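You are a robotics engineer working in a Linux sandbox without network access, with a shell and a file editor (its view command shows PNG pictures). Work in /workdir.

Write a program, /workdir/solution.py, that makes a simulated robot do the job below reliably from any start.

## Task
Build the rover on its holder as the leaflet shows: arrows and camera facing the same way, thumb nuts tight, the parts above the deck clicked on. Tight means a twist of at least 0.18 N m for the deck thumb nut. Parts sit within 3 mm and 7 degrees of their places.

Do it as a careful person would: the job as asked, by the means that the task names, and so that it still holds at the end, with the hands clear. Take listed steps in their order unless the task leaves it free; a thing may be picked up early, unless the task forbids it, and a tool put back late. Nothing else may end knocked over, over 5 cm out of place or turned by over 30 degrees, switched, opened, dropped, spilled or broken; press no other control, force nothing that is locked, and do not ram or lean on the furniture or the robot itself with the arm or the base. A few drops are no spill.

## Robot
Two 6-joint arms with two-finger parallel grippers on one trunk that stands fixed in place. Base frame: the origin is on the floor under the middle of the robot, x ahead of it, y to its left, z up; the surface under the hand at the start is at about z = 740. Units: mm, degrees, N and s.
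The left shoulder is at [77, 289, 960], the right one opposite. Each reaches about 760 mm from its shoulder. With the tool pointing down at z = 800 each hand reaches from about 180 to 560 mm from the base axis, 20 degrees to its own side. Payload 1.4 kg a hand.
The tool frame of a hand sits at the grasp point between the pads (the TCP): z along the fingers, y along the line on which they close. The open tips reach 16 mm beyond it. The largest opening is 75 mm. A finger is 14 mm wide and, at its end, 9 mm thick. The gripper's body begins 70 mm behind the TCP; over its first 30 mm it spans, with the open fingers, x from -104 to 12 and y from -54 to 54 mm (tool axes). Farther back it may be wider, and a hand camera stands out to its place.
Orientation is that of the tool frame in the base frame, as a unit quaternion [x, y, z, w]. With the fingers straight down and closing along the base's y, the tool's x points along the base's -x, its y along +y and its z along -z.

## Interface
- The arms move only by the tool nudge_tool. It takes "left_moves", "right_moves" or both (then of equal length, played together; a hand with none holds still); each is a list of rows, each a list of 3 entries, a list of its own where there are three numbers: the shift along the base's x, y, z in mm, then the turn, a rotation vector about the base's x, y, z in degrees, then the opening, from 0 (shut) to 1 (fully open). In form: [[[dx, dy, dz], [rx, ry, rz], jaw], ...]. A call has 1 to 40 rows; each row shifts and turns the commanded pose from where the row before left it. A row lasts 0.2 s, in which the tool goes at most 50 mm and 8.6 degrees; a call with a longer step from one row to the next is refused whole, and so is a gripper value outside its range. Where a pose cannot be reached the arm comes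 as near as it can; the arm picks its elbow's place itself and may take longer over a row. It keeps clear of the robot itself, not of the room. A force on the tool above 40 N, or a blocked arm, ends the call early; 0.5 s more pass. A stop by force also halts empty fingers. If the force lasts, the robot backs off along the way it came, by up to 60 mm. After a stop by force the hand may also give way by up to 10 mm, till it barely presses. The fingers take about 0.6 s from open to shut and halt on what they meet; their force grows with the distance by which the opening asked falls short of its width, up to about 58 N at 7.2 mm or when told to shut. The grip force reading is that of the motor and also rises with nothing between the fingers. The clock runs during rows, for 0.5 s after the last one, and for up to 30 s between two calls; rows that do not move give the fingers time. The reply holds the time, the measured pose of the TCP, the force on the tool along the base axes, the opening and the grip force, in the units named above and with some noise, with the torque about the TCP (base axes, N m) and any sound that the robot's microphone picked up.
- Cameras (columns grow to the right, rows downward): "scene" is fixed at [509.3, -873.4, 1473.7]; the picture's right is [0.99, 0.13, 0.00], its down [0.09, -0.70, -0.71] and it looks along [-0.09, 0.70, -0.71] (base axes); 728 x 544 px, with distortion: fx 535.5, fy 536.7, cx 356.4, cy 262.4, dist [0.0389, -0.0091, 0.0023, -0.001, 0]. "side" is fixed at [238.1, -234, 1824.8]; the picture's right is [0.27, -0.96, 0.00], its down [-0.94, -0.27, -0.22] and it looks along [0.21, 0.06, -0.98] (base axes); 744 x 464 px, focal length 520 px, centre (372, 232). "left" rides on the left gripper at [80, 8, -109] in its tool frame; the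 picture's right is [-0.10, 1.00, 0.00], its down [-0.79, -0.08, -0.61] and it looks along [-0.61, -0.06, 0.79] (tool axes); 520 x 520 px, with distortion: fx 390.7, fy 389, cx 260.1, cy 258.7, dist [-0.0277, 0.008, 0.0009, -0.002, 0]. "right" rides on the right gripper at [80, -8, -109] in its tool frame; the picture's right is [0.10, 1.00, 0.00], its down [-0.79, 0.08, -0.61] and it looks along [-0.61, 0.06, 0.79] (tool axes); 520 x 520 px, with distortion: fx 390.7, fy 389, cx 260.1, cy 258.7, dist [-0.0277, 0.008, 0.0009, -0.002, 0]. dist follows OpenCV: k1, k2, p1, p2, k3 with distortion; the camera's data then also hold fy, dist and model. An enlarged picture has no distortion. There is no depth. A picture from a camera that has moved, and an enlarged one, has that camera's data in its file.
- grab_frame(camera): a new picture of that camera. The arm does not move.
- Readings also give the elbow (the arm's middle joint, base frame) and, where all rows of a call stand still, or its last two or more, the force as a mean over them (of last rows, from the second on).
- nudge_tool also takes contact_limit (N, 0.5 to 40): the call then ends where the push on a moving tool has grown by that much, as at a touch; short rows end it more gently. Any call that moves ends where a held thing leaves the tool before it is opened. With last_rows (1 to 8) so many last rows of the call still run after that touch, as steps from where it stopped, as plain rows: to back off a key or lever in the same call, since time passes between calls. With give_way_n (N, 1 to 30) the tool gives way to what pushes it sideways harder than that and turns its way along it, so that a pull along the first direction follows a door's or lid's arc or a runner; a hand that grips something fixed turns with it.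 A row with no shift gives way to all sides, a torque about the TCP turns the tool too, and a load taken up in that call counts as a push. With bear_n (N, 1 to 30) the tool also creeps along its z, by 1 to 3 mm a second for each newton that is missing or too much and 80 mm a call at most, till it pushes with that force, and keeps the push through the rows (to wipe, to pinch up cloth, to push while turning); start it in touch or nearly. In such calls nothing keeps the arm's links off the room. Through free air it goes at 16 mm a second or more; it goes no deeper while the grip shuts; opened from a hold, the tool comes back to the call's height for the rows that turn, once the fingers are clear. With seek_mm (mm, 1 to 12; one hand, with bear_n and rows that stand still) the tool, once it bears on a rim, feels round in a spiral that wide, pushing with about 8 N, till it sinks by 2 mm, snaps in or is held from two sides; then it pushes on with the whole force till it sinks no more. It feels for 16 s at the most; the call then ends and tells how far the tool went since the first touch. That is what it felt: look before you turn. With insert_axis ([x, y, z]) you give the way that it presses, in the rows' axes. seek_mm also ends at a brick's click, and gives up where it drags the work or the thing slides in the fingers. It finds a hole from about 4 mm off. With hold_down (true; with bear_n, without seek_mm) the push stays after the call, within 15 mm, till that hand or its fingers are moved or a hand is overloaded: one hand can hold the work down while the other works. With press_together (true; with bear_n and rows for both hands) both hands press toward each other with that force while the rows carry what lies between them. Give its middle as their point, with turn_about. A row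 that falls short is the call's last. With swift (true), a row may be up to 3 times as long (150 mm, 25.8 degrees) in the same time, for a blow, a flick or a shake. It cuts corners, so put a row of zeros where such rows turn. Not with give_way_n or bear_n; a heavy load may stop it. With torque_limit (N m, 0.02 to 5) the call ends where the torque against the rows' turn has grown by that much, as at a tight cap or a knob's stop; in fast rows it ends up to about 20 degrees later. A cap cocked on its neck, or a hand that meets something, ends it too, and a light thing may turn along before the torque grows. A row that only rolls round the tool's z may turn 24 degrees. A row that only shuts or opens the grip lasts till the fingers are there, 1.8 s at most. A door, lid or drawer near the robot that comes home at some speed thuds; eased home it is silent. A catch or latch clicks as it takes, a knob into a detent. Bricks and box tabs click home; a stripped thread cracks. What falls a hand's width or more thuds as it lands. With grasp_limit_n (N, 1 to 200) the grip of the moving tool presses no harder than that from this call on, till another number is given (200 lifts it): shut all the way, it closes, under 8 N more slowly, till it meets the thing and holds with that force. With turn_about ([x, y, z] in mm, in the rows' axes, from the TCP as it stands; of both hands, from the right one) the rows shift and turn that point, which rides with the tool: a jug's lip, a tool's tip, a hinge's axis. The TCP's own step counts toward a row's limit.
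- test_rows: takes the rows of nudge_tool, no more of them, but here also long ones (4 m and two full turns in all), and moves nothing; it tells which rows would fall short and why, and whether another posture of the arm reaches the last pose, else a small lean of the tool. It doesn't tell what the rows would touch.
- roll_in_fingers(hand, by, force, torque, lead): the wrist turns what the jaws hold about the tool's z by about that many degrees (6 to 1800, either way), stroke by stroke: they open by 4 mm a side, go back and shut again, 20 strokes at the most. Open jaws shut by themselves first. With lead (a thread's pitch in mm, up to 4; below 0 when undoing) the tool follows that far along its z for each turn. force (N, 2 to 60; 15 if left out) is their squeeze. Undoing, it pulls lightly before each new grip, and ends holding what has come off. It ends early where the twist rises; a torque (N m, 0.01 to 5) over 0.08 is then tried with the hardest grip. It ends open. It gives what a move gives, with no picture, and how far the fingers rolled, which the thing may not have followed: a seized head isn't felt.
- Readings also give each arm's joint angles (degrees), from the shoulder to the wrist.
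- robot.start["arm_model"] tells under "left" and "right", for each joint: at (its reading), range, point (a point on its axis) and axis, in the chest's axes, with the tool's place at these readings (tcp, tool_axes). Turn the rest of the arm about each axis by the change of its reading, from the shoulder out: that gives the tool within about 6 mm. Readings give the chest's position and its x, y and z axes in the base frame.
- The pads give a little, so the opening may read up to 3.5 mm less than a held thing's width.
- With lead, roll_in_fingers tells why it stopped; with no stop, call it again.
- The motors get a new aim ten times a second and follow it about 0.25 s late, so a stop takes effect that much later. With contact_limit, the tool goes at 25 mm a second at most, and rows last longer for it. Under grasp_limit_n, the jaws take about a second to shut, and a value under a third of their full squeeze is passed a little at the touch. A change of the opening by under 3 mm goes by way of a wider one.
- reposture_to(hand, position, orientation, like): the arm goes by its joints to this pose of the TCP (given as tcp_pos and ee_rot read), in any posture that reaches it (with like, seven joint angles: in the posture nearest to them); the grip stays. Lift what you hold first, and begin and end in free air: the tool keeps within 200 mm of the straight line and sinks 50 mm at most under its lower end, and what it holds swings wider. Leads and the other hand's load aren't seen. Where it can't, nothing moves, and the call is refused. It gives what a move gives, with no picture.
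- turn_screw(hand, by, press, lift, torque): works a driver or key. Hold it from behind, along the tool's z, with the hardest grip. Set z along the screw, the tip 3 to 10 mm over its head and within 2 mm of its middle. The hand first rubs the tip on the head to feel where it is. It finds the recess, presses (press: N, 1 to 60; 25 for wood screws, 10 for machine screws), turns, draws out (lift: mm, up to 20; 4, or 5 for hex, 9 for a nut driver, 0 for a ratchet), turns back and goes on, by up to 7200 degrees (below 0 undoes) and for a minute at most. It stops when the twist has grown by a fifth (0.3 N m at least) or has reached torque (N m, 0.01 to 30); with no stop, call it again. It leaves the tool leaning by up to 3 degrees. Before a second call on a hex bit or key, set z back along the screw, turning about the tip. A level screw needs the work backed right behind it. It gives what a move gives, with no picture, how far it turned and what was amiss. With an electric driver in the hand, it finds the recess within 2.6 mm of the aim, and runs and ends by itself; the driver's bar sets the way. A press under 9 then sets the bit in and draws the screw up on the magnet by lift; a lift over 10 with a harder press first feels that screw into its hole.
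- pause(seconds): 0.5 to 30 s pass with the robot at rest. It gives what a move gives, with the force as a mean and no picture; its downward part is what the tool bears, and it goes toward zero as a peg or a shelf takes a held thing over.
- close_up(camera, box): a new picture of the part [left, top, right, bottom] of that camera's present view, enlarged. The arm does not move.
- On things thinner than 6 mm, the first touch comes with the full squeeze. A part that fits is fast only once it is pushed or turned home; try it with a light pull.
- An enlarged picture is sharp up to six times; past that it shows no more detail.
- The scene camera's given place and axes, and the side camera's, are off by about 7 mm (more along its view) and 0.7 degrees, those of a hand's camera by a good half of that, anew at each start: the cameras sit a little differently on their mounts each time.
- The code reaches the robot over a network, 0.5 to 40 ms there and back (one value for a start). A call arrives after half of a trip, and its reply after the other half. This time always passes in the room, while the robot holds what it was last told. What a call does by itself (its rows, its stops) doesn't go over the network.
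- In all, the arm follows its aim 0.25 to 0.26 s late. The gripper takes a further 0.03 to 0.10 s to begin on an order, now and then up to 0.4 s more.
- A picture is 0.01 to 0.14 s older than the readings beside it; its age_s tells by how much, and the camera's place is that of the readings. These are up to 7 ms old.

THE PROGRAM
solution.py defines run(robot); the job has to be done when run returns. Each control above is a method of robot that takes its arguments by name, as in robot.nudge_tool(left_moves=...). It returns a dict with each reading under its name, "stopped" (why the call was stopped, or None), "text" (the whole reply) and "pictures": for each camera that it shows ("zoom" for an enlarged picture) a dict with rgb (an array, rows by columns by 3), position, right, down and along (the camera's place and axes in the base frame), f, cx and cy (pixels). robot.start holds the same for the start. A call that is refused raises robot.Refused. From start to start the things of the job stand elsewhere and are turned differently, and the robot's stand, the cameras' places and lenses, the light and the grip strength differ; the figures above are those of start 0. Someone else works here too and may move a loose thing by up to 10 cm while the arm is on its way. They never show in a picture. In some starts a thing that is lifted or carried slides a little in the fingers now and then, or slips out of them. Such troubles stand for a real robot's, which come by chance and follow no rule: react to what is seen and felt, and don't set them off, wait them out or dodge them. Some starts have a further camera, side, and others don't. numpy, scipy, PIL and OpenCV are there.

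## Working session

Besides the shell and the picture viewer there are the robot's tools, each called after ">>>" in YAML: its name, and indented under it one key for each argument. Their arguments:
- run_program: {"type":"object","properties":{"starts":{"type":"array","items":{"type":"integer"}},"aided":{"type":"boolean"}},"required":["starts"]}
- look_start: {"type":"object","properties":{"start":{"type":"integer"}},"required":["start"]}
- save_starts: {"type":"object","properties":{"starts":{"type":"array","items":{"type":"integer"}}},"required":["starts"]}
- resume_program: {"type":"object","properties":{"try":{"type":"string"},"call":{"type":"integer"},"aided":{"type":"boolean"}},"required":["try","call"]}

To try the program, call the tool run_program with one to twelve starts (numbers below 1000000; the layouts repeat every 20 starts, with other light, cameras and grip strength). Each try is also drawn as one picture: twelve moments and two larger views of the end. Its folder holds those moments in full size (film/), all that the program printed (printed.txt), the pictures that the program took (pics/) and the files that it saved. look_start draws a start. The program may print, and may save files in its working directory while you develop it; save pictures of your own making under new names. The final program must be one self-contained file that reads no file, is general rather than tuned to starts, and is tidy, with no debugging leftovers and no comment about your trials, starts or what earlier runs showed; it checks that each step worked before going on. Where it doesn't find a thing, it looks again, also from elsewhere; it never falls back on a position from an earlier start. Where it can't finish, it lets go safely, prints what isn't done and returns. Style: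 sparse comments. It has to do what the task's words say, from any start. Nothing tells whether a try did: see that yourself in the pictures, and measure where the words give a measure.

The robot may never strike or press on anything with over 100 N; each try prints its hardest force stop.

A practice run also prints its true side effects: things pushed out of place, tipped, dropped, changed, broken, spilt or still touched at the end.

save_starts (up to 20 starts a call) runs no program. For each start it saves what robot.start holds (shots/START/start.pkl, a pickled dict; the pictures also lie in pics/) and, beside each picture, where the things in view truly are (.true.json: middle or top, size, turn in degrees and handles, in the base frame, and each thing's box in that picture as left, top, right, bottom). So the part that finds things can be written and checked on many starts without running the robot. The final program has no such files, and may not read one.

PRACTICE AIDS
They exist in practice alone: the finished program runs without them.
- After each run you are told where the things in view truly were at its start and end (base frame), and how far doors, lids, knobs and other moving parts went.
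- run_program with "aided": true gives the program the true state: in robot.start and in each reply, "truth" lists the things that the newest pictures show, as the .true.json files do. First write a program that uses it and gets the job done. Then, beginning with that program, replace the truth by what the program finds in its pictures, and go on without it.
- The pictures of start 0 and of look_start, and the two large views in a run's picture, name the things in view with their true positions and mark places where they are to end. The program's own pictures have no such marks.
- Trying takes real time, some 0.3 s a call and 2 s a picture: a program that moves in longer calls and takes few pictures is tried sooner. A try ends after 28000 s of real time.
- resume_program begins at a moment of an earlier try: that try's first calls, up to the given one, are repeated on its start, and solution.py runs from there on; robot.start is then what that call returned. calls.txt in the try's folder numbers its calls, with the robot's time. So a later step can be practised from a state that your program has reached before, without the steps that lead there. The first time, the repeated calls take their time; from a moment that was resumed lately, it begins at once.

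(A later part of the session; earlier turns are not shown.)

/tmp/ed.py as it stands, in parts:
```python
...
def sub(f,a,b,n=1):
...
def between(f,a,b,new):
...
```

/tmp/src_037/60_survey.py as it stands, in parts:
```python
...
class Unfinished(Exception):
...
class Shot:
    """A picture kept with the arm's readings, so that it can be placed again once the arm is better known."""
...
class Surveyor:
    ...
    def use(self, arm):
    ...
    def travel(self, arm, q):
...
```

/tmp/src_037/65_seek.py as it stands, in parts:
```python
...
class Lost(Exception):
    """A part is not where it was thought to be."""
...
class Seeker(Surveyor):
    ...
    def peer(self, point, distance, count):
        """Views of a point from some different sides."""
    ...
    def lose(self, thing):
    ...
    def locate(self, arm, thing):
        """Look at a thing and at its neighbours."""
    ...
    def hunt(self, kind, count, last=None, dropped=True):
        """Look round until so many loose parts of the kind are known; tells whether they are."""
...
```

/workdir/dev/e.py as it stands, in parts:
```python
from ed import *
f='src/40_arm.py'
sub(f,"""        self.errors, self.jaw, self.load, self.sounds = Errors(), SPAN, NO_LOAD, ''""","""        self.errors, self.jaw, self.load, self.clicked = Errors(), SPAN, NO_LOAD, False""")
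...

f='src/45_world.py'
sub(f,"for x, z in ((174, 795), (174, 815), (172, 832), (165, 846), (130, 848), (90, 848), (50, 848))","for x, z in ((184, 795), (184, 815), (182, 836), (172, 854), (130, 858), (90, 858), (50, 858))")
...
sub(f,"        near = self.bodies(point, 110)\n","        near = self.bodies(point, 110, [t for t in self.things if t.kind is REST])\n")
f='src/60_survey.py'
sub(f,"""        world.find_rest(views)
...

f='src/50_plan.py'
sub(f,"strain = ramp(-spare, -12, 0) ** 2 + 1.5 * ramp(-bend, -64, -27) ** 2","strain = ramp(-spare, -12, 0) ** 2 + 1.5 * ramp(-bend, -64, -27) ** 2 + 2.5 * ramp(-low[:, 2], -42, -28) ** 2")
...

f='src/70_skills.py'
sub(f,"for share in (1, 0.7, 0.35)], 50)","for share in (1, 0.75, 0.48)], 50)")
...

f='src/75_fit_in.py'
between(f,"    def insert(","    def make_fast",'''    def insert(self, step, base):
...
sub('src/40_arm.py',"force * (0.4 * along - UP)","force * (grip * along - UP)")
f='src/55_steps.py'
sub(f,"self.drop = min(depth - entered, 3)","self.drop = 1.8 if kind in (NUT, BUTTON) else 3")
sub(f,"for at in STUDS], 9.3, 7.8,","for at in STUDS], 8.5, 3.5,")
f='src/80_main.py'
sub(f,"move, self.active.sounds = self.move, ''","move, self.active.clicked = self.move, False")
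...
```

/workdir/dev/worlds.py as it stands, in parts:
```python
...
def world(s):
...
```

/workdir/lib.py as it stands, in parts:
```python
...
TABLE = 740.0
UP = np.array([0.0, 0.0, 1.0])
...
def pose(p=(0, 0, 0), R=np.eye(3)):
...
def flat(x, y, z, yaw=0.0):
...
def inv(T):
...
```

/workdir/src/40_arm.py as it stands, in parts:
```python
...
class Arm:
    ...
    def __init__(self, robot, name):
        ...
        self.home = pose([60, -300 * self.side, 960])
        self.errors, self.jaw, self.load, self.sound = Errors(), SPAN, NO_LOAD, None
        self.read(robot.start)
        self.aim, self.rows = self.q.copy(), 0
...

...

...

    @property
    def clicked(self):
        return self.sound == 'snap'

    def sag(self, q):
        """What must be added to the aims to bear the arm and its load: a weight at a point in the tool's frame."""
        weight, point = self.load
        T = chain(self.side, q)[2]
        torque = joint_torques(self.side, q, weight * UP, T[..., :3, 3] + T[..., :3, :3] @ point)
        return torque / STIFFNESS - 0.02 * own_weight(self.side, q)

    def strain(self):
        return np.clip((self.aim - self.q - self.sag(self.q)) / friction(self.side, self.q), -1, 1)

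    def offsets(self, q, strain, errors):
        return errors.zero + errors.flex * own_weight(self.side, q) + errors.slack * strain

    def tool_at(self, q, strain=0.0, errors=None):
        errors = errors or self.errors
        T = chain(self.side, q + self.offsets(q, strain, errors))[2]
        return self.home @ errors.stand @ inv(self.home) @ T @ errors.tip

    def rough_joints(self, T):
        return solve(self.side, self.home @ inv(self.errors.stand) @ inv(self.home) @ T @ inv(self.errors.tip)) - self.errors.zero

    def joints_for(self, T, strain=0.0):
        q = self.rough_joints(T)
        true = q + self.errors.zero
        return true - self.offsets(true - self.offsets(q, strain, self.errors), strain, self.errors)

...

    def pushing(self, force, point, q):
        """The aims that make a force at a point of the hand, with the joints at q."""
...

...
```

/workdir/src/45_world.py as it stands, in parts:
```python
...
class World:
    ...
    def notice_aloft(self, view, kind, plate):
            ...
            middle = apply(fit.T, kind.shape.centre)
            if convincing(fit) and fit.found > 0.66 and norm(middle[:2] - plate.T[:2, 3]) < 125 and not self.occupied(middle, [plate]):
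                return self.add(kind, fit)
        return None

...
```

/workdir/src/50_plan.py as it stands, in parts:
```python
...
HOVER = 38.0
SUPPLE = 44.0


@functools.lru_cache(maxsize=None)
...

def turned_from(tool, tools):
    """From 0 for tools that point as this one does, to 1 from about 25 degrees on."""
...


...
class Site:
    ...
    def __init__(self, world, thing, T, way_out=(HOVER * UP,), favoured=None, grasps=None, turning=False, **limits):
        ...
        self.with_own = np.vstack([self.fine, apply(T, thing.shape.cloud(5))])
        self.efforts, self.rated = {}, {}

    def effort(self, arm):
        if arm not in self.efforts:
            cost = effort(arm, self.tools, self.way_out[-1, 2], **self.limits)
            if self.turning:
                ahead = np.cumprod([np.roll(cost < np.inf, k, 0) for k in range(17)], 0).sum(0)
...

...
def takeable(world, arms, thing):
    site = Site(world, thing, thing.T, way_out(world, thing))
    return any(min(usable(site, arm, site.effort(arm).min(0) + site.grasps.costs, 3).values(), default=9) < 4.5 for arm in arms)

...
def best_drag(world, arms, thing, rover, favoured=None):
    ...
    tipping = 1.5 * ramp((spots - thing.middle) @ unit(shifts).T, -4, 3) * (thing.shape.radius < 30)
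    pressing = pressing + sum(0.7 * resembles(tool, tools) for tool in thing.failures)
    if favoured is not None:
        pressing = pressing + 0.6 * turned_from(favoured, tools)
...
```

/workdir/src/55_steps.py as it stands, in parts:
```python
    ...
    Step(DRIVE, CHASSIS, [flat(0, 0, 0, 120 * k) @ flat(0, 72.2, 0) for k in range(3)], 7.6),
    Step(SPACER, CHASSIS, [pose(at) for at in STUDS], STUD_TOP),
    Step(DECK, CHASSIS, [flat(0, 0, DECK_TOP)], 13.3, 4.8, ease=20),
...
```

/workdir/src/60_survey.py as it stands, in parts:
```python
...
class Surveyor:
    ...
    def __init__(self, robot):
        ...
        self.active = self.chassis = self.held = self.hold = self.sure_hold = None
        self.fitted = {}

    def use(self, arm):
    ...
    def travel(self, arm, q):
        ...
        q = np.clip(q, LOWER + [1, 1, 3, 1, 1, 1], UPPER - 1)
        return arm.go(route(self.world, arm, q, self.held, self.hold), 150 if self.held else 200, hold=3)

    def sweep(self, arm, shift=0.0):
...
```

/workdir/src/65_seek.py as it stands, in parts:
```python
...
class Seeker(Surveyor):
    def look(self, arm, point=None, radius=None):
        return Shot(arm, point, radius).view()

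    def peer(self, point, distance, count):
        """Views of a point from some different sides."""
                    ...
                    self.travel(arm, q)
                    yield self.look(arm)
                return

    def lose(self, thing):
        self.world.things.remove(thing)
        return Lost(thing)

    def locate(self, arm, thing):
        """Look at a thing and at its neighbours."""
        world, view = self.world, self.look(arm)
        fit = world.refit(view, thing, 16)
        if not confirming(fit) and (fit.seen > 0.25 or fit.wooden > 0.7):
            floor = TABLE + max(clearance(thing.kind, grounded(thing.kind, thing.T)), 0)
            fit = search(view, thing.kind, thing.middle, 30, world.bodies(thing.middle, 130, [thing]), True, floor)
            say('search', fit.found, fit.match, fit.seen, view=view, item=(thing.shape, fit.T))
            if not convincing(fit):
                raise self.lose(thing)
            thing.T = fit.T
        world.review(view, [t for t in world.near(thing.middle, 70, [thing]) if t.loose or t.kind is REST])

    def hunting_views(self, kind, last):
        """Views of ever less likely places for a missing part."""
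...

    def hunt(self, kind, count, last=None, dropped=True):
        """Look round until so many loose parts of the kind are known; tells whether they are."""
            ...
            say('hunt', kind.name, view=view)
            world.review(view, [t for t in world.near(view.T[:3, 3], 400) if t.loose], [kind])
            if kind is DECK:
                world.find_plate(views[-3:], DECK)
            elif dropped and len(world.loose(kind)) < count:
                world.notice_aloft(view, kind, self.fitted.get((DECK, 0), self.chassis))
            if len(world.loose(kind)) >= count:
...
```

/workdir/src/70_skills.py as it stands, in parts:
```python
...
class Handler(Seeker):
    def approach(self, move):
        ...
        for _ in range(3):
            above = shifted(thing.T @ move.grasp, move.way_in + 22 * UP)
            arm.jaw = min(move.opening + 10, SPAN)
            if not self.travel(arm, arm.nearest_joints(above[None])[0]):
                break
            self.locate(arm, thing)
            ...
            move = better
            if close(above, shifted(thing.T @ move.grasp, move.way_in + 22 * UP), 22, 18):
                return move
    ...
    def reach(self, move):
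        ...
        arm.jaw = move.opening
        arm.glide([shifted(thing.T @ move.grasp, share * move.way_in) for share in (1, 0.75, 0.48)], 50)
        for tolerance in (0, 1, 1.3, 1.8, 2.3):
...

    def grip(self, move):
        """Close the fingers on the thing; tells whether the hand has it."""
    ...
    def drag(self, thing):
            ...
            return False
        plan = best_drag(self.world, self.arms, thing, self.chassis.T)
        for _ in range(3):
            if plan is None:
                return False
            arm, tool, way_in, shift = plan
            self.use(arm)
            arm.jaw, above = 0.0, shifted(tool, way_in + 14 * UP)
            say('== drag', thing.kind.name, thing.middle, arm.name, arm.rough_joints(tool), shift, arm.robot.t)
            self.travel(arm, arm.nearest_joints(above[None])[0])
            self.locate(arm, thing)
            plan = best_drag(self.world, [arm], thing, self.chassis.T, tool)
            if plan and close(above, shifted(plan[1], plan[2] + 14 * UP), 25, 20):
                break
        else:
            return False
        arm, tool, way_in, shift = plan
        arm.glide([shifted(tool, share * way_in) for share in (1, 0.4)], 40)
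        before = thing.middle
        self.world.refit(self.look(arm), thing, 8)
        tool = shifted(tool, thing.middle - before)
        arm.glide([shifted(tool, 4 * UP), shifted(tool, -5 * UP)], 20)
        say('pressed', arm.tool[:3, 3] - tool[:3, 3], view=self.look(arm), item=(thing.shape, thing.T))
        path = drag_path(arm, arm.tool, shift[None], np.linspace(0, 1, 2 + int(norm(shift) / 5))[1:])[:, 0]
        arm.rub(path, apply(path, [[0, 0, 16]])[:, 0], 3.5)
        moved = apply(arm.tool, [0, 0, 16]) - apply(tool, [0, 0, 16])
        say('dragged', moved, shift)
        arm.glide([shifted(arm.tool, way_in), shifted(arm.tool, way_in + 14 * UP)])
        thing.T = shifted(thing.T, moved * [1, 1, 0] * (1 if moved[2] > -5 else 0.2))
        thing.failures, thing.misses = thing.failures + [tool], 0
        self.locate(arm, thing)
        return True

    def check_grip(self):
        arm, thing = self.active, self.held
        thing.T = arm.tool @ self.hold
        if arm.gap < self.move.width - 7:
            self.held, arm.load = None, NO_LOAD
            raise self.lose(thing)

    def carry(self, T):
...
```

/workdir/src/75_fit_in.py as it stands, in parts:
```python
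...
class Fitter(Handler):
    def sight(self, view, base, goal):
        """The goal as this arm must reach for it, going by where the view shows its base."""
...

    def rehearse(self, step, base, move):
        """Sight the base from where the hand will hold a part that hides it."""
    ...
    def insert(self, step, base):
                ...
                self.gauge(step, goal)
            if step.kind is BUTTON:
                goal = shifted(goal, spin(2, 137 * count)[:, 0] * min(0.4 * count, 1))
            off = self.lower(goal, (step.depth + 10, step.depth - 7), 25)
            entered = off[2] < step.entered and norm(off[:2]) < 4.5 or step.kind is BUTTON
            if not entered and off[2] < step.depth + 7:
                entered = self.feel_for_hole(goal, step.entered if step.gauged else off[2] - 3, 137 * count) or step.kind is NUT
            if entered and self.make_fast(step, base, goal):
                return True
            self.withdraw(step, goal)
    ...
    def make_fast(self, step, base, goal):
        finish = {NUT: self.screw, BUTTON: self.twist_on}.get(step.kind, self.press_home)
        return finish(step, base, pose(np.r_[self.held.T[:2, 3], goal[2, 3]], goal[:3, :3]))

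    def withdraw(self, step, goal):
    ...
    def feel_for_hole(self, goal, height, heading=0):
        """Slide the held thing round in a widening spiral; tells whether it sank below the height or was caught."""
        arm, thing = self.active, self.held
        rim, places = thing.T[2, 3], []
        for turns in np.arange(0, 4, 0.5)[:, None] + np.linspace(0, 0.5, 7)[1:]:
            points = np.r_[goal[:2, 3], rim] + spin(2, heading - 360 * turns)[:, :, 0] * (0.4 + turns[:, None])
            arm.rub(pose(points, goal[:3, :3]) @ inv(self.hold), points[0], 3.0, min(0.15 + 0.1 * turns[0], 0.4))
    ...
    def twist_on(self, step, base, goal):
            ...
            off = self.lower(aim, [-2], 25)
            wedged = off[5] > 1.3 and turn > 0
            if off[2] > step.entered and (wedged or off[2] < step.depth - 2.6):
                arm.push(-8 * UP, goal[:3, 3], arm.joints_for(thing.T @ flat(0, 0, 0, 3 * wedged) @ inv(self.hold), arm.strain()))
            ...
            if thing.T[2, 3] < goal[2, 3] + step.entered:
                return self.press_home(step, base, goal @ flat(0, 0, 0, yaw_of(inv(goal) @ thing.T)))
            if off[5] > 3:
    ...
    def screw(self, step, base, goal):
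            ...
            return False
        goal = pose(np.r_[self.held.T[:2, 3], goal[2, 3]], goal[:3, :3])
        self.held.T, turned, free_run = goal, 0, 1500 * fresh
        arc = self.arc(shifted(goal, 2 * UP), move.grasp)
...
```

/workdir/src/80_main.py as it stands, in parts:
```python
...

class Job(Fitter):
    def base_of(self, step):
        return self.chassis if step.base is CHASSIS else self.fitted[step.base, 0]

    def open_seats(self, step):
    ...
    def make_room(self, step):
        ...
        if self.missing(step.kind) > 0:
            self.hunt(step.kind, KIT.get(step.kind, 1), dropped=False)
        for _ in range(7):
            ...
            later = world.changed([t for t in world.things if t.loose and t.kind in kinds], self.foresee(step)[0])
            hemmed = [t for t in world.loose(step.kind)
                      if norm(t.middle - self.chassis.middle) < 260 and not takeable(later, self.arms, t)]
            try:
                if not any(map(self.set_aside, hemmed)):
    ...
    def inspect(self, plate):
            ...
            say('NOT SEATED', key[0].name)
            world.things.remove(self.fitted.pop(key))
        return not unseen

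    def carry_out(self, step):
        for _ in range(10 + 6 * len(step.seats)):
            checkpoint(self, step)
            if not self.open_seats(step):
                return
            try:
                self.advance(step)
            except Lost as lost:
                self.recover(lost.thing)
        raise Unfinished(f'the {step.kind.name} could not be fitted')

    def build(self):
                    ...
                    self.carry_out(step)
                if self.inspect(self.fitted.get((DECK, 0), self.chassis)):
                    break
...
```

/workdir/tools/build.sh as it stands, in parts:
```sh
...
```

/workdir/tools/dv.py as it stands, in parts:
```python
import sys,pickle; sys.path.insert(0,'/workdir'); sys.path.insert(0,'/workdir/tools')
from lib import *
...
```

View /workdir/v/a.png

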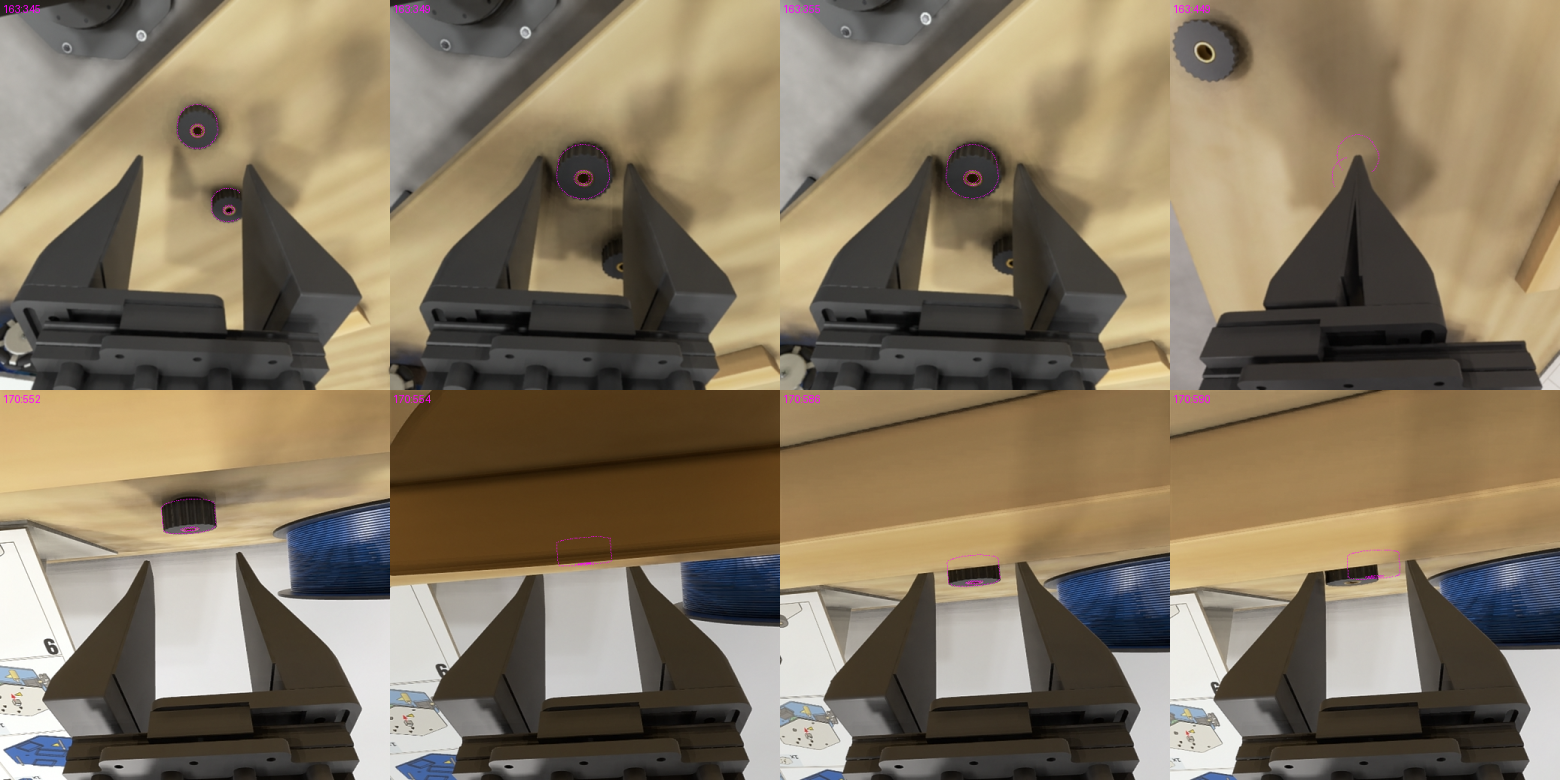

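```bash
cd /workdir; S=390 ./py tools/zs.py 163:71:0 163:77:0 163:79:0 163:97:0 163:99:0 163:59:0 2>&1 | tail -3; grep -h " hold \[" runs/03[678]_*/say.txt | wc -l; sed -n 1,60p tools/harness.py
```

```text
1438
import sys,os,pickle,copyreg,time,json,traceback,io
import lib
from lib import *
np.set_printoptions(suppress=True,precision=2,linewidth=170)
NAMED={k:v for k,v in vars(lib).items() if isinstance(v,Kind)}
NAMED.update({k+'.shape':v.shape for k,v in list(NAMED.items())})
IDS={id(v):k for k,v in NAMED.items()}
class Pk(pickle.Pickler):
    def persistent_id(self,o):
        if isinstance(o,Spy): return 'robot'
        return IDS.get(id(o))
def dump(o,f):
    with open(f,'wb') as h: Pk(h).dump(o)
def load(f,robot=None):
    class U(pickle.Unpickler):
        def persistent_load(self,k): return robot if k=='robot' else NAMED[k]
    return U(open(f,'rb')).load()
class Spy:
    def __init__(s,robot,n=0): s.r=robot; s.n=n; s.start=robot.start; s.Refused=robot.Refused; s.t=robot.start.get('time',0); s.log=[]
    def __getattr__(s,k):
        f=getattr(s.r,k)
        def g(**kw):
            s.n+=1; r=f(**kw); s.t=r.get('time',s.t); s.last=r if 'left_tcp_pos' in r else s.last
            s.log.append((s.n,k,kw,{a:b for a,b in r.items() if a!='pictures'}))
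            if k not in('close_up','grab_frame') and heard(r['text']): say(k,'TEXT',heard(r['text']))
            return r
        return g
CUR={}
START=int(os.getcwd().split('start')[1]) if '_start' in os.getcwd() else None
def fmt(x):
    if isinstance(x,np.ndarray): return '['+' '.join(f'{v:.1f}' for v in x.ravel())+']'
    return f'{x:.2f}' if isinstance(x,(float,np.floating)) else str(x)
def say(*a,view=None,item=None):
    spy=CUR.get('spy'); n=spy.n if spy else 0; line=f'{n} '+' '.join(map(fmt,a))
    if 'log' in CUR: CUR['log'].write(line+'\n'); CUR['log'].flush()
    else: print(line)
    if view is not None and spy:
        os.makedirs('views',exist_ok=True); V=CUR.setdefault('view',[None,[]])
        if V[0] is not view: V[:]=[view,[]]
        V[1].append((line,item)); dump((dict(rgb=view.rgb,f=view.f[0],fy=view.f[1],cx=view.c[0]+.5,cy=view.c[1]+.5),view.T,view.wood,view.blockers,V[1]),f'views/{n}.pkl')
def checkpoint(job,step=None):
    if 'spy' in CUR: dump(job,f"ck{CUR['spy'].n}.pkl")
def heard(t): return ' '.join(l for l in t.split('\n') if not l.startswith(('left_','right_','left joints','right joints','time','chest','stops so')))[:400]
lib.traceback=traceback; lib.heard=heard; lib.say=say; lib.checkpoint=checkpoint
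def getview(run,n):
    p,T,w,bl,items=load(f'/workdir/runs/{run}/views/{n}.pkl'); return View(p,T,w,bl),items
def begin(robot):
    """a Job, fresh or from the checkpoint named in /workdir/resume.txt (run call)"""
    CUR['log']=open('say.txt','w')
    if robot.start['time']>0:
        run,n=[l.split() for l in open('/workdir/resume.txt') if l.split()[0].endswith(f'start{START}')][-1]; spy=CUR['spy']=Spy(robot,int(n)); f=f'/workdir/runs/{run}/ck{n}.pkl'
        if os.path.exists(f): job=load(f,spy)
        else:
            job=load(f"/tmp/w{run.split('start')[1]}.pkl",spy)
        job.__class__=Job; job.__dict__.setdefault('fitted',{}); job.__dict__.setdefault('held',None); job.__dict__.setdefault('hold',None)
        for a in job.arms:
            a.robot=spy; a.sound=None; a.read(robot.start); a.__dict__.pop('sag',None); a.__dict__.setdefault('load',(0.,np.zeros(3)))
    else:
        spy=CUR['spy']=Spy(robot); job=Job(spy); job.survey()
    return job
```

View /workdir/v/a.png

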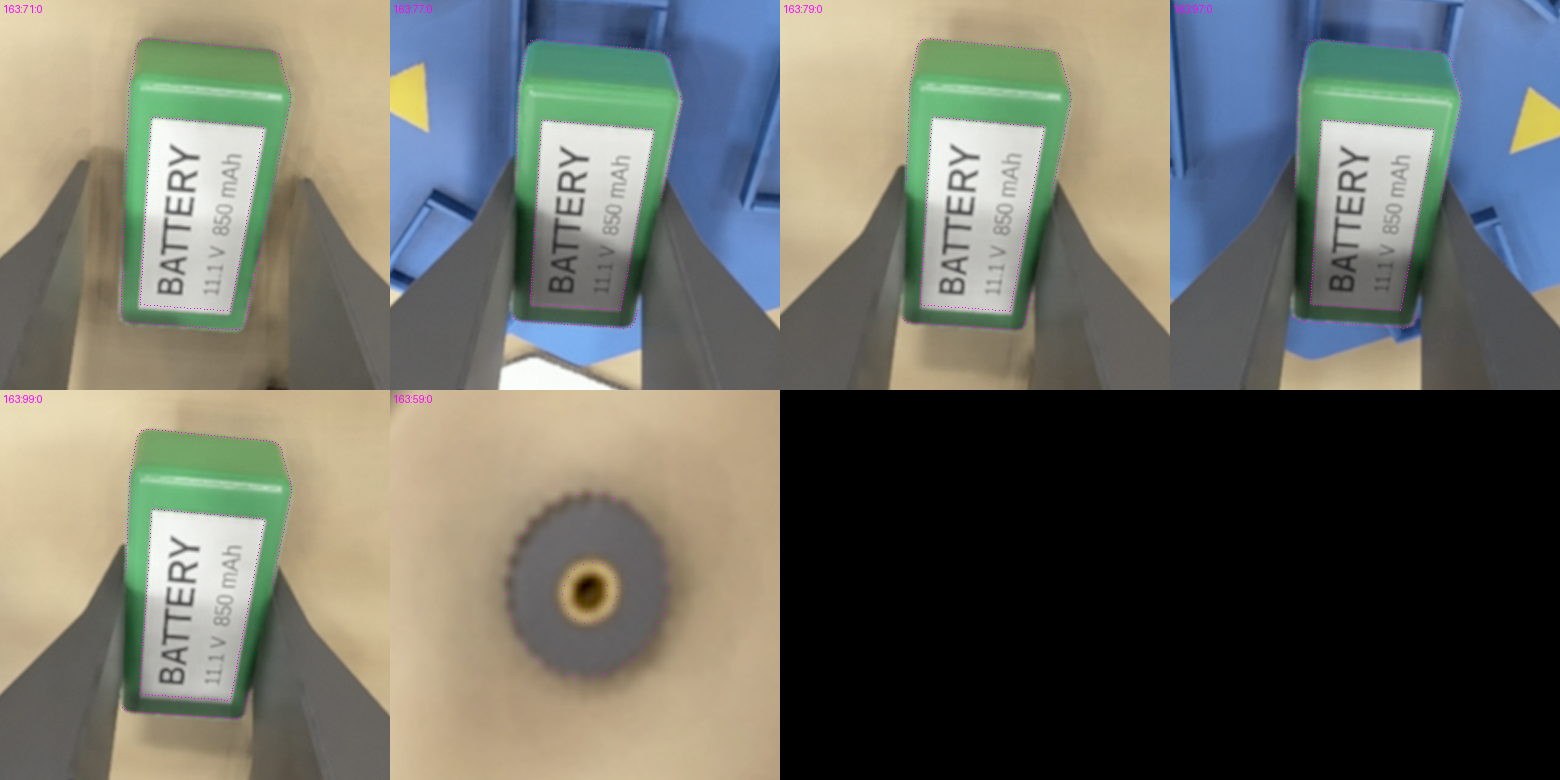

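```bash
cd /workdir; rm -rf /tmp/src_038; cp -r src /tmp/src_038; cat > /tmp/e1.py <<'E'
import sys
sys.path.insert(0,'/workdir/tools'); from ed import *
A='src/40_arm.py'
sub(A,"        self.errors, self.jaw, self.load, self.sound = Errors(), SPAN, NO_LOAD, None\n",
"        self.errors, self.drift, self.jaw, self.load, self.sound = Errors(), np.zeros(3), SPAN, NO_LOAD, None\n")
sub(A,"        return self.home @ errors.stand @ inv(self.home) @ T @ errors.tip\n","        return shifted(self.home, self.drift) @ errors.stand @ inv(self.home) @ T @ errors.tip\n")
sub(A,"        return solve(self.side, self.home @ inv(self.errors.stand) @ inv(self.home) @ T @ inv(self.errors.tip)) - self.errors.zero\n",
"        back = self.home @ inv(shifted(self.home, self.drift) @ self.errors.stand)\n        return solve(self.side, back @ T @ inv(self.errors.tip)) - self.errors.zero\n")
sub(A,"    def pushing(self, force, point, q):",'''    def held_off(self, T):
        """Tells whether something kept the tool from a pose; a stretched arm misses by too much to tell."""
        return bool(self.stopped) or self.q[2] > 48 and norm(self.tool[:3, 3] - T[:3, 3]) > 7.5

    def pushing(self, force, point, q):''')

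W='src/45_world.py'
sub(W,'''            if convincing(fit) and fit.found > 0.66 and norm(middle[:2] - plate.T[:2, 3]) < 125 and not self.occupied(middle, [plate]):
''','''            clear = convincing(fit) and fit.found > (0.8 if kind is NUT else 0.66) and angle(view.T[:3, 3] - middle, UP) < 45
            if clear and norm(middle[:2] - plate.T[:2, 3]) < 125 and not self.occupied(middle, [plate]):
''')

P='src/50_plan.py'
sub(P,'''def turned_from(tool, tools):''','''def blindness(world, thing, T, tools):
    """The cost of tool poses from which the camera sees a thing on the table hidden, or too flatly to tell its distance."""
    middle, eyes = apply(T, thing.shape.centre), (tools.reshape(-1, 4, 4) @ EYE)[:, :3]
    X, normals, _ = thing.shape.skin(thing.shape.radius / 5)
    X = apply(T, X[normals @ T[2, :3] > 0.5])
    X, over = X[::1 + len(X) // 7], np.nonzero(eyes[:, 2] > TABLE)[0]
    hidden = np.zeros((len(X), len(eyes)), bool)
    for shape, place in world.bodies(middle, 110, [thing]):
        local = apply(inv(place), eyes[over])
        hidden[:, over] |= [shape.hides(point, local, 2.0) for point in apply(inv(place), X + 2.5 * UP)]
    return (4 * ramp(hidden.mean(0), 0.3, 1) + 0.8 * ramp(angle(eyes - middle, UP), 60, 80)).reshape(tools.shape[:-2])


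def standoff(world, tool, way, gap):
    """The pose to look from before going in by a way; farther back where the hand would be close to something."""
    points = world.points(tool[:3, 3], 400, 7)
    shifts = np.array([k * way + lift * UP for k, lift in ((1, 20), (1.7, 6), (1, 45), (2.4, 6), (1.8, 45), (3.2, 6))])
    path = pose(tool[:3, 3] + np.linspace(way, shifts, 4)[1:], tool[:3, :3])
    rooms = hand_room(path.reshape(-1, 4, 4), gap, points, points).reshape(3, -1)
    return path[-1, np.argmax(np.minimum(rooms[-1], 11) + 3 * np.minimum(rooms.min(0), 3) - 0.2 * np.arange(len(shifts)))]


def turned_from(tool, tools):''')
sub(P,"SUPPLE = 44.0\n","SUPPLE = 44.0\nEYE = np.array([80.0, 0, -109, 1])\n")
sub(P,"        self.efforts, self.rated = {}, {}\n","        self.blind = 0 if grasps or clearance(thing.kind, T) > 22 else blindness(world, thing, T, self.tools)\n        self.efforts, self.rated = {}, {}\n")
sub(P,"cost = effort(arm, self.tools, self.way_out[-1, 2], **self.limits)\n","cost = effort(arm, self.tools, self.way_out[-1, 2], **self.limits) + self.blind\n")
sub(P,'''    site = Site(world, thing, thing.T, way_out(world, thing))
    return any(''','''    """Tells whether a hand could take a thing with ease."""
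    site = Site(world, thing, thing.T, way_out(world, thing))
    site.least = 4.5
    return any(''')
sub(P,"default=9) < 4.5 for arm in arms)","default=9) < 3.5 for arm in arms)")
sub(P,"    pressing = pressing + sum(0.7 * resembles(tool, tools) for tool in thing.failures)\n",
"    pressing = pressing + sum(0.7 * resembles(tool, tools) for tool in thing.failures) + blindness(world, thing, thing.T, tools)\n")

sub('src/55_steps.py',"Step(SPACER, CHASSIS, [pose(at) for at in STUDS], STUD_TOP),","Step(SPACER, CHASSIS, [pose(at) for at in STUDS], STUD_TOP, ease=21),")

S='src/60_survey.py'
sub(S,"        self.fitted = {}\n","        self.fitted, self.dropped = {}, set()\n")
sub(S,"        return arm.go(route(self.world, arm, q, self.held, self.hold), 150 if self.held else 200, hold=3)\n",
"        way, arm.drift = route(self.world, arm, q, self.held, self.hold), np.zeros(3)\n        return arm.go(way, 150 if self.held else 200, hold=3)\n")

K='src/65_seek.py'
between(K,"    def look(self, arm, point=None, radius=None):","    def peer(",'''    @property
    def plate(self):
        return self.fitted.get((DECK, 0), self.chassis)

    def look(self, arm, point=None):
        """A view; for a point near the rover, the arm's place is corrected by where the view shows the rover."""
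        shot = Shot(arm)
        view = shot.view()
        if point is None or norm((point - self.plate.middle)[:2]) > 190:
            return view
        seen = self.sight(view, self.plate, pose(point), 0.5)
        if seen is None:
            return view
        arm.drift = arm.drift + point - seen[:3, 3]
        return shot.view()

    def sight(self, view, base, goal, least=0.3):
        """The goal as this arm must reach for it, going by where the view shows its base."""
        others = self.world.bodies(base.middle, 60, [base])
        prior = information(base.T, (3, 3, 2), (0.4, 0.4, 0.6), about=apply(inv(base.T), goal[:3, 3]))
        fit = refine(view, base.shape, base.T, prior, blockers=others, reaches=(12, 9, 6, 4, 3, 2.5), count=500)
        if fit.found < least + 0.15 and fit.seen > 0.05:
            T = slide(view, base.shape, [base.T], 9, others)[0]
            other = refine(view, base.shape, T, prior, base.T, others, (9, 6, 4, 3, 2.5), 500)
            fit = max(fit, other, key=lambda f: f.found)
        say('base', pose_twist(inv(goal) @ fit.T @ inv(base.T) @ goal), fit.found, fit.seen, view=view, item=(base.shape, fit.T))
        return fit.T @ inv(base.T) @ goal if fit.found > least and fit.seen > 0.05 else None

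''')
sub(K,"                    yield self.look(arm)\n","                    yield self.look(arm, point)\n")
sub(K,'''        self.world.things.remove(thing)
        return Lost(thing)
''','''        self.world.things.remove(thing)
        if clearance(thing.kind, thing.T) > 9:
            self.dropped.add(thing.kind)
        return Lost(thing)

    def may_topple(self, kind):
        return kind in self.dropped or kind not in (NUT, BOARD)
''')
sub(K,"        world, view = self.world, self.look(arm)\n","        world, view = self.world, self.look(arm, thing.middle)\n")
between(K,"        if not confirming(fit) and (fit.seen > 0.25","        world.review(view, [t for t in world.near(thing.middle, 70",'''        if not confirming(fit) and (fit.seen > 0.25 or fit.wooden > 0.7):
            floor = TABLE + max(clearance(thing.kind, grounded(thing.kind, thing.T)), 0)
            others = world.bodies(thing.middle, 130, [thing])
            other = search(view, thing.kind, thing.middle, 30, others, self.may_topple(thing.kind), floor)
            say('search', other.found, other.match, other.seen, view=view, item=(thing.shape, other.T))
            if convincing(other):
                thing.T = other.T
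            elif fit.seen > 0.45 or fit.wooden > 0.7 or thing.misses:
                raise self.lose(thing)
''')
sub(K,"def hunt(self, kind, count, last=None, dropped=True):","def hunt(self, kind, count, last=None):")
sub(K,"if t.loose], [kind])","if t.loose], [kind] * self.may_topple(kind))")
sub(K,'''            elif dropped and len(world.loose(kind)) < count:
                world.notice_aloft(view, kind, self.fitted.get((DECK, 0), self.chassis))''','''            elif kind in self.dropped and len(world.loose(kind)) < count:
                world.notice_aloft(view, kind, self.plate)''')

H='src/70_skills.py'
sub(H,'''            above = shifted(thing.T @ move.grasp, move.way_in + 22 * UP)
            arm.jaw = min(move.opening + 10, SPAN)
''','''            arm.jaw = min(move.opening + 10, SPAN)
            above = standoff(self.world, thing.T @ move.grasp, move.way_in, arm.jaw)
''')
sub(H,"if close(above, shifted(thing.T @ move.grasp, move.way_in + 22 * UP), 22, 18):","if close(above, standoff(self.world, thing.T @ move.grasp, move.way_in, arm.jaw), 22, 18):")
between(H,"        arm.glide([shifted(thing.T @ move.grasp, share * move.way_in) for share in (1, 0.75, 0.48)], 50)","    def grip(self, move):",'''        for tolerance, shares in ((0, (1, 0.75, 0.48)), (1, (0.36, 0)), (1.3, [0]), (1.8, [0]), (2.3, [0])):
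            path = [shifted(thing.T @ move.grasp, share * move.way_in) for share in shares]
            arm.glide(path, 25 if tolerance else 50)
            if arm.held_off(path[-1]):
                say('held off', arm.tool[:3, 3] - path[-1][:3, 3])
                return False
            view, others = self.look(arm, None if tolerance else thing.middle), self.world.bodies(thing.middle, 110, [thing])
            level = ramp(unit(thing.middle - view.T[:3, 3])[2], -0.5, -0.1)
            prior = information(thing.T, (3, 3, 3 * level + 1.5), (1, 1, 2), about=thing.shape.centre)
            fit = refine(view, thing.shape, thing.T, prior, grounded(thing.kind, thing.T), others, (12, 8, 5, 4, 3, 2.5))
            off = pose_twist(inv(arm.tool) @ fit.T @ move.grasp)
            say('at grasp', off, fit.found, fit.match, fit.T[2, 3] - grounded(thing.kind, fit.T)[2, 3], view=view, item=(thing.shape, fit.T))
            if fit.found < 0.35 or fit.match < 0.4 or tolerance and off[2] > 7:
                return False
            thing.T = fit.T
            if np.all(np.abs(off) < tolerance * np.array([2, 2.2, 2, 2.5, 5, 2.5])):
                return True
        return False

''')
between(H,"        plan = best_drag(self.world, self.arms, thing, self.chassis.T)","    def check_grip(self):",'''        plan = best_drag(self.world, self.arms, thing, self.chassis.T)
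        for _ in range(3):
            if plan is None:
                return False
            arm, tool, way_in, shift = plan
            self.use(arm)
            arm.jaw, above = 0.0, standoff(self.world, tool, way_in, 0)
            say('== drag', thing.kind.name, thing.middle, arm.name, arm.rough_joints(tool), shift, arm.robot.t)
            self.travel(arm, arm.nearest_joints(above[None])[0])
            self.locate(arm, thing)
            plan = best_drag(self.world, [arm], thing, self.chassis.T, tool)
            if plan and close(above, standoff(self.world, plan[1], plan[2], 0), 25, 20):
                self.draw(thing, *plan)
                return True
            plan = plan or best_drag(self.world, self.arms, thing, self.chassis.T)
        return False

    def draw(self, thing, arm, tool, way_in, shift):
        """Press the shut fingertips on the thing and slide it along."""
        arm.glide([shifted(tool, share * way_in) for share in (1, 0.4)], 40)
        if not arm.held_off(shifted(tool, 0.4 * way_in)):
            before = thing.middle
            self.world.refit(self.look(arm, before), thing, 8)
            tool = shifted(tool, thing.middle - before)
            arm.glide([shifted(tool, 4 * UP), shifted(tool, -5 * UP)], 20)
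            say('pressed', arm.tool[:3, 3] - tool[:3, 3], view=self.look(arm), item=(thing.shape, thing.T))
        if not arm.held_off(tool):
            path = drag_path(arm, arm.tool, shift[None], np.linspace(0, 1, 2 + int(norm(shift) / 5))[1:])[:, 0]
            arm.rub(path, apply(path, [[0, 0, 16]])[:, 0], 3.5)
            moved = apply(arm.tool, [0, 0, 16]) - apply(tool, [0, 0, 16])
            say('dragged', moved, shift)
            thing.T = shifted(thing.T, moved * [1, 1, 0] * (1 if moved[2] > -5 else 0.4))
        arm.glide([shifted(arm.tool, way_in), standoff(self.world, arm.tool, way_in, 0)])
        thing.failures, thing.misses = thing.failures + [tool], 0
        self.locate(arm, thing)

''')
sub(H,"            self.held, arm.load = None, NO_LOAD\n            raise self.lose(thing)","            self.held, arm.load = None, NO_LOAD\n            self.dropped.add(thing.kind)\n            raise self.lose(thing)")

F='src/75_fit_in.py'
between(F,"    def sight(self, view, base, goal):","    def rehearse(","")
sub(F,'''        finish = {NUT: self.screw, BUTTON: self.twist_on}.get(step.kind, self.press_home)
        return finish(step, base, pose(np.r_[self.held.T[:2, 3], goal[2, 3]], goal[:3, :3]))
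''','''        if step.kind is BUTTON:
            return self.twist_on(step, base, goal)
        return (self.screw if step.kind is NUT else self.press_home)(step, base, self.below(goal))

    def below(self, goal):
        """The goal, shifted to right under the held thing."""
        return pose(np.r_[self.held.T[:2, 3], goal[2, 3]], goal[:3, :3])
''')
sub(F,"        goal = pose(np.r_[self.held.T[:2, 3], goal[2, 3]], goal[:3, :3])\n        self.held.T, turned","        goal = self.below(goal)\n        self.held.T, turned")
sub(F,'''        arm, thing = self.active, self.held
        for turn in range(0, 101, 5):
            aim = goal @ flat(0, 0, 0, -turn)
''','''        arm, thing, pull = self.active, self.held, np.zeros(3)
        for turn in range(0, 101, 5):
            aim = shifted(goal, pull) @ flat(0, 0, 0, -turn)
''')
sub(F,"            wedged = off[5] > 1.3 and turn > 0\n","            pull[:2] = np.clip(0.9 * pull[:2] - 0.5 * (thing.T - goal)[:2, 3], -5, 5)\n            say('   off', (thing.T - goal)[:3, 3])\n            wedged = off[5] > 1.3 and turn > 0\n")
sub(F,"return self.press_home(step, base, goal @ flat(0, 0, 0, yaw_of(inv(goal) @ thing.T)))","return self.press_home(step, base, self.below(goal @ flat(0, 0, 0, yaw_of(inv(goal) @ thing.T))))")

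M='src/80_main.py'
sub(M,"self.hunt(step.kind, KIT.get(step.kind, 1), dropped=False)","self.hunt(step.kind, KIT.get(step.kind, 1))")
sub(M,'''            hemmed = [t for t in world.loose(step.kind)
                      if norm(t.middle - self.chassis.middle) < 260 and not takeable(later, self.arms, t)]
''','''            distances = {t: norm((t.middle - self.chassis.middle)[:2]) for t in world.loose(step.kind)}
            hemmed = [t for t, distance in distances.items()
                      if distance < 145 and step.base is not CHASSIS or distance < 240 and not takeable(later, self.arms, t)]
''')
sub(M,"            world.things.remove(self.fitted.pop(key))\n","            self.lose(self.fitted.pop(key))\n")
sub(M,'''        for _ in range(10 + 6 * len(step.seats)):
            checkpoint(self, step)
            if not self.open_seats(step):
                return
            try:
                self.advance(step)
            except Lost as lost:
                self.recover(lost.thing)
        raise Unfinished(f'the {step.kind.name} could not be fitted')
''','''        while self.open_seats(step):
            checkpoint(self, step)
            self.tries += 1
            if self.tries > 24 + 3 * len(self.fitted):
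                raise Unfinished(f'the {step.kind.name} could not be fitted')
            try:
                self.advance(step)
            except Lost as lost:
                self.recover(lost.thing)
''')
sub(M,"class Job(Fitter):\n","class Job(Fitter):\n    tries = 0\n\n")
sub(M,"if self.inspect(self.fitted.get((DECK, 0), self.chassis)):","if self.inspect(self.plate):")
sub('tools/harness.py',"            s.n+=1; r=f(**kw)","            if s.n>1450: raise SystemExit('dev budget')\n            s.n+=1; r=f(**kw)")
E
python3 /tmp/e1.py; cat dev/worlds.py; cat tools/ed.py
```

```text
from harness import *
from dv import KIND,true_pose,mont
from lay import truth
sys.path.insert(0,'dev'); from stock import frame,draw,CH
import glob
def world(s):
    own=True
    if os.path.exists(f'/tmp/w{s}.pkl'): b=load(f'/tmp/w{s}.pkl')
    elif os.path.exists(f'runs/033_start{s}/ck56.pkl'): b=load(f'runs/033_start{s}/ck56.pkl')
    else: b=load('/tmp/w1.pkl'); own=False
    w=b.world; b.__class__=Job; b.fitted={}; b.held=None
    c=CH.get(s%20,(450,-130,-90))
    if not own:
        F=frame(1,b); w.things=[b.chassis]; w.furniture=CHEST; w.doubts=[]; b.chassis.T=F@flat(c[0],c[1],768,c[2])@flat(0,4,0)
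        w.open_table=CELL*distance_transform_edt((GRID[...,0]>175)&(GRID[...,0]<850)&(GRID[...,1]>-700)&(GRID[...,1]<480))
    elif abs(wrap(yaw_of(b.chassis.T)-c[2]))>20: b.chassis.T=b.chassis.T@flat(0,0,0,round(wrap(c[2]-yaw_of(b.chassis.T))/60)*60)
    F=frame(s,b); b.chassis.T[2,3]=CHASSIS_TOP
    for th in list(w.things):
        if th.loose and not [t for t in truth(s) if KIND.get(t['name']) is th.kind and norm(apply(F,t['centre'])-th.middle)<18]: w.things.remove(th)
    for t in truth(s):
        k=KIND.get(t['name'])
        if k in PINCHES and not [th for th in w.things if th.kind is k and norm(apply(F,t['centre'])-th.middle)<18]: w.things.append(Thing(k,F@true_pose(t)))
    for th in w.things:
        th.failures=[]; th.misses=0
        if th.loose and th.kind is not DRIVE or th.kind is REST: th.T[2,3]+=TABLE-apply(th.T,th.shape.points)[:,2].min()
    return b
if __name__=='__main__':
    ims=[]
    for s in range(20):
        b=world(s); ims.append(cv2.resize(draw(b)[20:,40:-40],None,fx=.6,fy=.6,interpolation=cv2.INTER_AREA))
        print(s,[(t.kind.name[-6:],'far',int(norm(t.middle[:2]-SHOULDERS).min()),int(t.middle[1])) for t in b.world.things if t.loose and norm(t.middle[:2]-SHOULDERS).min()>675],
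          [(t.kind.name[-6:],'near',int(norm(t.middle[:2]-b.chassis.T[:2,3]))) for t in b.world.things if t.loose and norm(t.middle[:2]-b.chassis.T[:2,3])<150])
    mont(ims,'v/a.png',4,labels=[str(s) for s in range(20)])
import re
def sub(f,a,b,n=1):
    s=open(f).read(); assert a in s,(f,a[:60]); open(f,'w').write(s.replace(a,b) if n==0 else s.replace(a,b,n))
def between(f,a,b,new):
    s=open(f).read(); i=s.index(a); j=s.index(b,i) if b else len(s); open(f,'w').write(s[:i]+new+s[j:])
```

```bash
cd /workdir; cat >> tools/harness.py <<'E'
lib.Arm.drift=np.zeros(3); lib.Surveyor.dropped=set()
E
tools/build.sh; (./py dev/fake.py 0 1 2 3 4 5 6 7 8 9 > /tmp/f0.txt 2>&1 &) ; sleep 2; ./py dev/fake.py 10 11 12 13 14 15 16 17 18 19 > /tmp/f1.txt 2>&1; sleep 20; cat /tmp/f0.txt /tmp/f1.txt
```

```text
0 20 16s  board>r2.8; | 4s |;  drive c8.1; mb nut c4.7
1 19 12s | 0s |; mb nut c6.7; camera c5.4
2 21 11s mb nut>l1.1;  board>r3.1; | 2s |
3 19 15s | 0s |; button c8.9
4 18 11s | 0s |; attery c4.5;  drive c7.0; mb nut c5.8
5 20 9s | 0s |;  drive c7.4
[array([393.41, -55.54, 747.22]), array([398.09, 152.43, 747.21]), array([ 350.61, -138.28,  747.2 ])] [ 465.95 -171.14  770.  ]
6 18 12s  drive>r6.1; mb nut>r1.2; mb nut>l1.9;  board>r3.6; | 3s |; attery c5.2; attery c4.9
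7 21 10s camera>r4.7; | 0s |;  drive c5.4;  drive drag [-69.  40.];  drive c9.0
8 19 16s | 0s |;  drive c5.7
9 22 15s mb nut>r1.0;  board>r3.1; | 2s |;  drive c4.7;  drive c6.4
10 24 20s | 3s |; mb nut drag [-77. -21.]; mb nut c8.2; mast c7.2
11 21 16s  board drag [-21. -77.]; | 3s |;  drive c4.8; mast c5.1
12 21 13s  board drag [ 21. -77.];  board>r3.4; | 5s |; camera c7.1
13 21 10s mb nut>r1.0;  board>r4.1; | 2s |;  drive c6.0;  drive c5.9; mast c4.9
14 20 11s mb nut>r1.2; | 1s |;  drive c7.9
15 19 11s | 0s |
16 19 8s | 0s |;  drive c4.9
17 19 12s mb nut drag [-40.  69.]; mb nut>r4.4; | 5s |;  drive c4.7
18 20 23s mb nut>r1.1;  board drag [ 21. -77.];  board>r1.2; | 7s |; spacer c6.6
19 21 18s  board drag [-21.  77.]; | 2s |; mast>r1.3; button c5.1
```

```bash
cd /workdir; cat > dev/t1.py <<'E'
from harness import *
sys.path.insert(0,'dev'); from worlds import world
lib.say=lambda *a,**k:None
def desc(m):
    t=m.thing.T@m.grasp; g=m.goal@m.grasp; w=b.world
    eye=(t@EYE)[:3]
    return f'{m.thing.kind.name[-7:]} {m.thing.middle.round()} {m.arm.name[0]} c{m.cost:.1f} slant {angle(t[:3,2],-UP):.0f}/{angle(g[:3,2],-UP):.0f} blind {blindness(w,m.thing,m.thing.T,t[None])[0]:.1f} sight {angle(eye-m.thing.middle,UP):.0f} J3 {m.arm.rough_joints(t)[2]:.0f} to {m.goal[:2,3].round()}'
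for s in map(int,sys.argv[1:]):
    b=world(s); w=b.world; print('L',s,b.chassis.T[:2,3].round(),[(t.kind.name[-5:],int(norm((t.middle-b.chassis.middle)[:2]))) for t in w.things if t.loose and norm((t.middle-b.chassis.middle)[:2])<170])
    for st in STEPS[:2]:
        for i in range(8):
            seats=b.open_seats(st)
            if not seats: break
            m,k=choose(w,b.arms,st,w.loose(st.kind),seats,b.chassis.T)
            if m is None: print('none',[t.middle for t in w.loose(st.kind)]); break
            print('  ',k,desc(m)); m.thing.T=m.goal
            if k is not None: m.thing.T=seats[k]; m.thing.loose=False; b.fitted[st.kind,k]=m.thing
E
./py dev/t1.py 0 4 6 7 19 14
```

```text
L 0 [ 440. -130.] [('board', 110), ('pacer', 162)]
   0 battery [417.  41. 752.] r c0.8 slant 7/7 blind 0.0 sight 39 J3 48 to [ 436. -130.]
   1 l drive [466. 264. 760.] l c1.0 slant 5/15 blind 0.0 sight 25 J3 92 to [403. -68.]
   0 l drive [585. -33. 761.] r c2.0 slant 35/15 blind 0.4 sight 71 J3 59 to [ 512. -129.]
   None l drive [751. 135. 763.] l c8.1 slant 55/56 blind 0.8 sight 85 J3 36 to [349.  54.]
   2 l drive [336.  56. 762.] r c0.6 slant 4/15 blind 0.0 sight 26 J3 77 to [ 405. -193.]
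L 4 [445.  10.] [('drive', 163), ('b nut', 153)]
   0 battery [665. 177. 752.] l c4.5 slant 31/30 blind 0.1 sight 62 J3 41 to [442.  12.]
   1 l drive [527. 280. 762.] l c1.0 slant 19/0 blind 0.0 sight 57 J3 96 to [460.  80.]
   2 l drive [ 541. -118.  762.] r c1.0 slant 3/22 blind 0.0 sight 32 J3 59 to [377. -13.]
   None l drive [718.  72. 768.] l c7.0 slant 51/33 blind 0.8 sight 85 J3 53 to [520. 258.]
   0 l drive [528. 248. 762.] l c2.5 slant 42/23 blind 0.6 sight 75 J3 73 to [499. -39.]
L 6 [ 466. -171.] [('b nut', 134), ('board', 152), ('b nut', 116)]
   None battery [428. 302. 752.] l c0.8 slant 8/7 blind 0.0 sight 40 J3 104 to [432.  32.]
   0 battery [432.  32. 752.] r c0.4 slant 0/0 blind 0.0 sight 33 J3 75 to [ 462. -171.]
   1 l drive [548. 128. 766.] r c1.6 slant 34/0 blind 0.0 sight 59 J3 60 to [ 429. -109.]
   None l drive [576. 328. 764.] l c2.1 slant 5/4 blind 0.0 sight 26 J3 44 to [480.  67.]
   0 l drive [480.  80. 762.] r c1.3 slant 27/7 blind 0.2 sight 64 J3 82 to [ 538. -170.]
   None l drive [657. -36. 761.] r c5.4 slant 29/29 blind 0.1 sight 63 J3 45 to [445.  30.]
   2 l drive [432.  32. 762.] r c0.6 slant 4/15 blind 0.0 sight 26 J3 67 to [ 430. -234.]
L 7 [ 448. -124.] []
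   0 battery [455.  47. 752.] r c0.5 slant 7/7 blind 0.0 sight 25 J3 60 to [ 445. -124.]
   1 l drive [511. 157. 762.] l c1.3 slant 3/22 blind 0.0 sight 33 J3 48 to [415. -60.]
   None l drive [652. 330. 763.] l c4.0 slant 34/33 blind 0.3 sight 68 J3 53 to [373.  78.]
   2 l drive [360.  80. 762.] r c0.6 slant 4/15 blind 0.0 sight 26 J3 70 to [ 410. -185.]
none [array([768.03, 123.62, 759.57])]
L 19 [ 442. -131.] [('pacer', 152)]
   0 battery [ 616. -185.  752.] r c2.6 slant 15/15 blind 0.0 sight 18 J3 40 to [ 438. -130.]
   1 l drive [393. 307. 762.] l c0.8 slant 4/15 blind 0.0 sight 26 J3 118 to [409. -66.]
   0 l drive [514. 148. 762.] r c2.1 slant 34/15 blind 0.4 sight 70 J3 53 to [ 514. -134.]
   None l drive [632. 262. 772.] l c3.4 slant 23/42 blind 0.0 sight 57 J3 51 to [419.  54.]
   2 l drive [432.  56. 762.] r c0.5 slant 12/8 blind 0.0 sight 19 J3 68 to [ 402. -191.]
L 14 [ 399. -169.] [('b nut', 129)]
   0 battery [333. 217. 752.] r c2.0 slant 31/30 blind 0.1 sight 62 J3 56 to [ 395. -169.]
   1 l drive [540. 146. 772.] l c1.2 slant 15/15 blind 0.0 sight 45 J3 49 to [ 361. -108.]
   0 l drive [609. -41. 762.] r c1.8 slant 27/7 blind 0.1 sight 64 J3 48 to [ 471. -167.]
   None l drive [609. 248. 766.] l c7.9 slant 24/55 blind 0.0 sight 52 J3 50 to [416. 210.]
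   None l drive [408. 200. 762.] l c1.3 slant 3/3 blind 0.0 sight 34 J3 93 to [325. 174.]
   2 l drive [312. 176. 762.] r c0.7 slant 19/0 blind 0.0 sight 11 J3 52 to [ 365. -233.]
```

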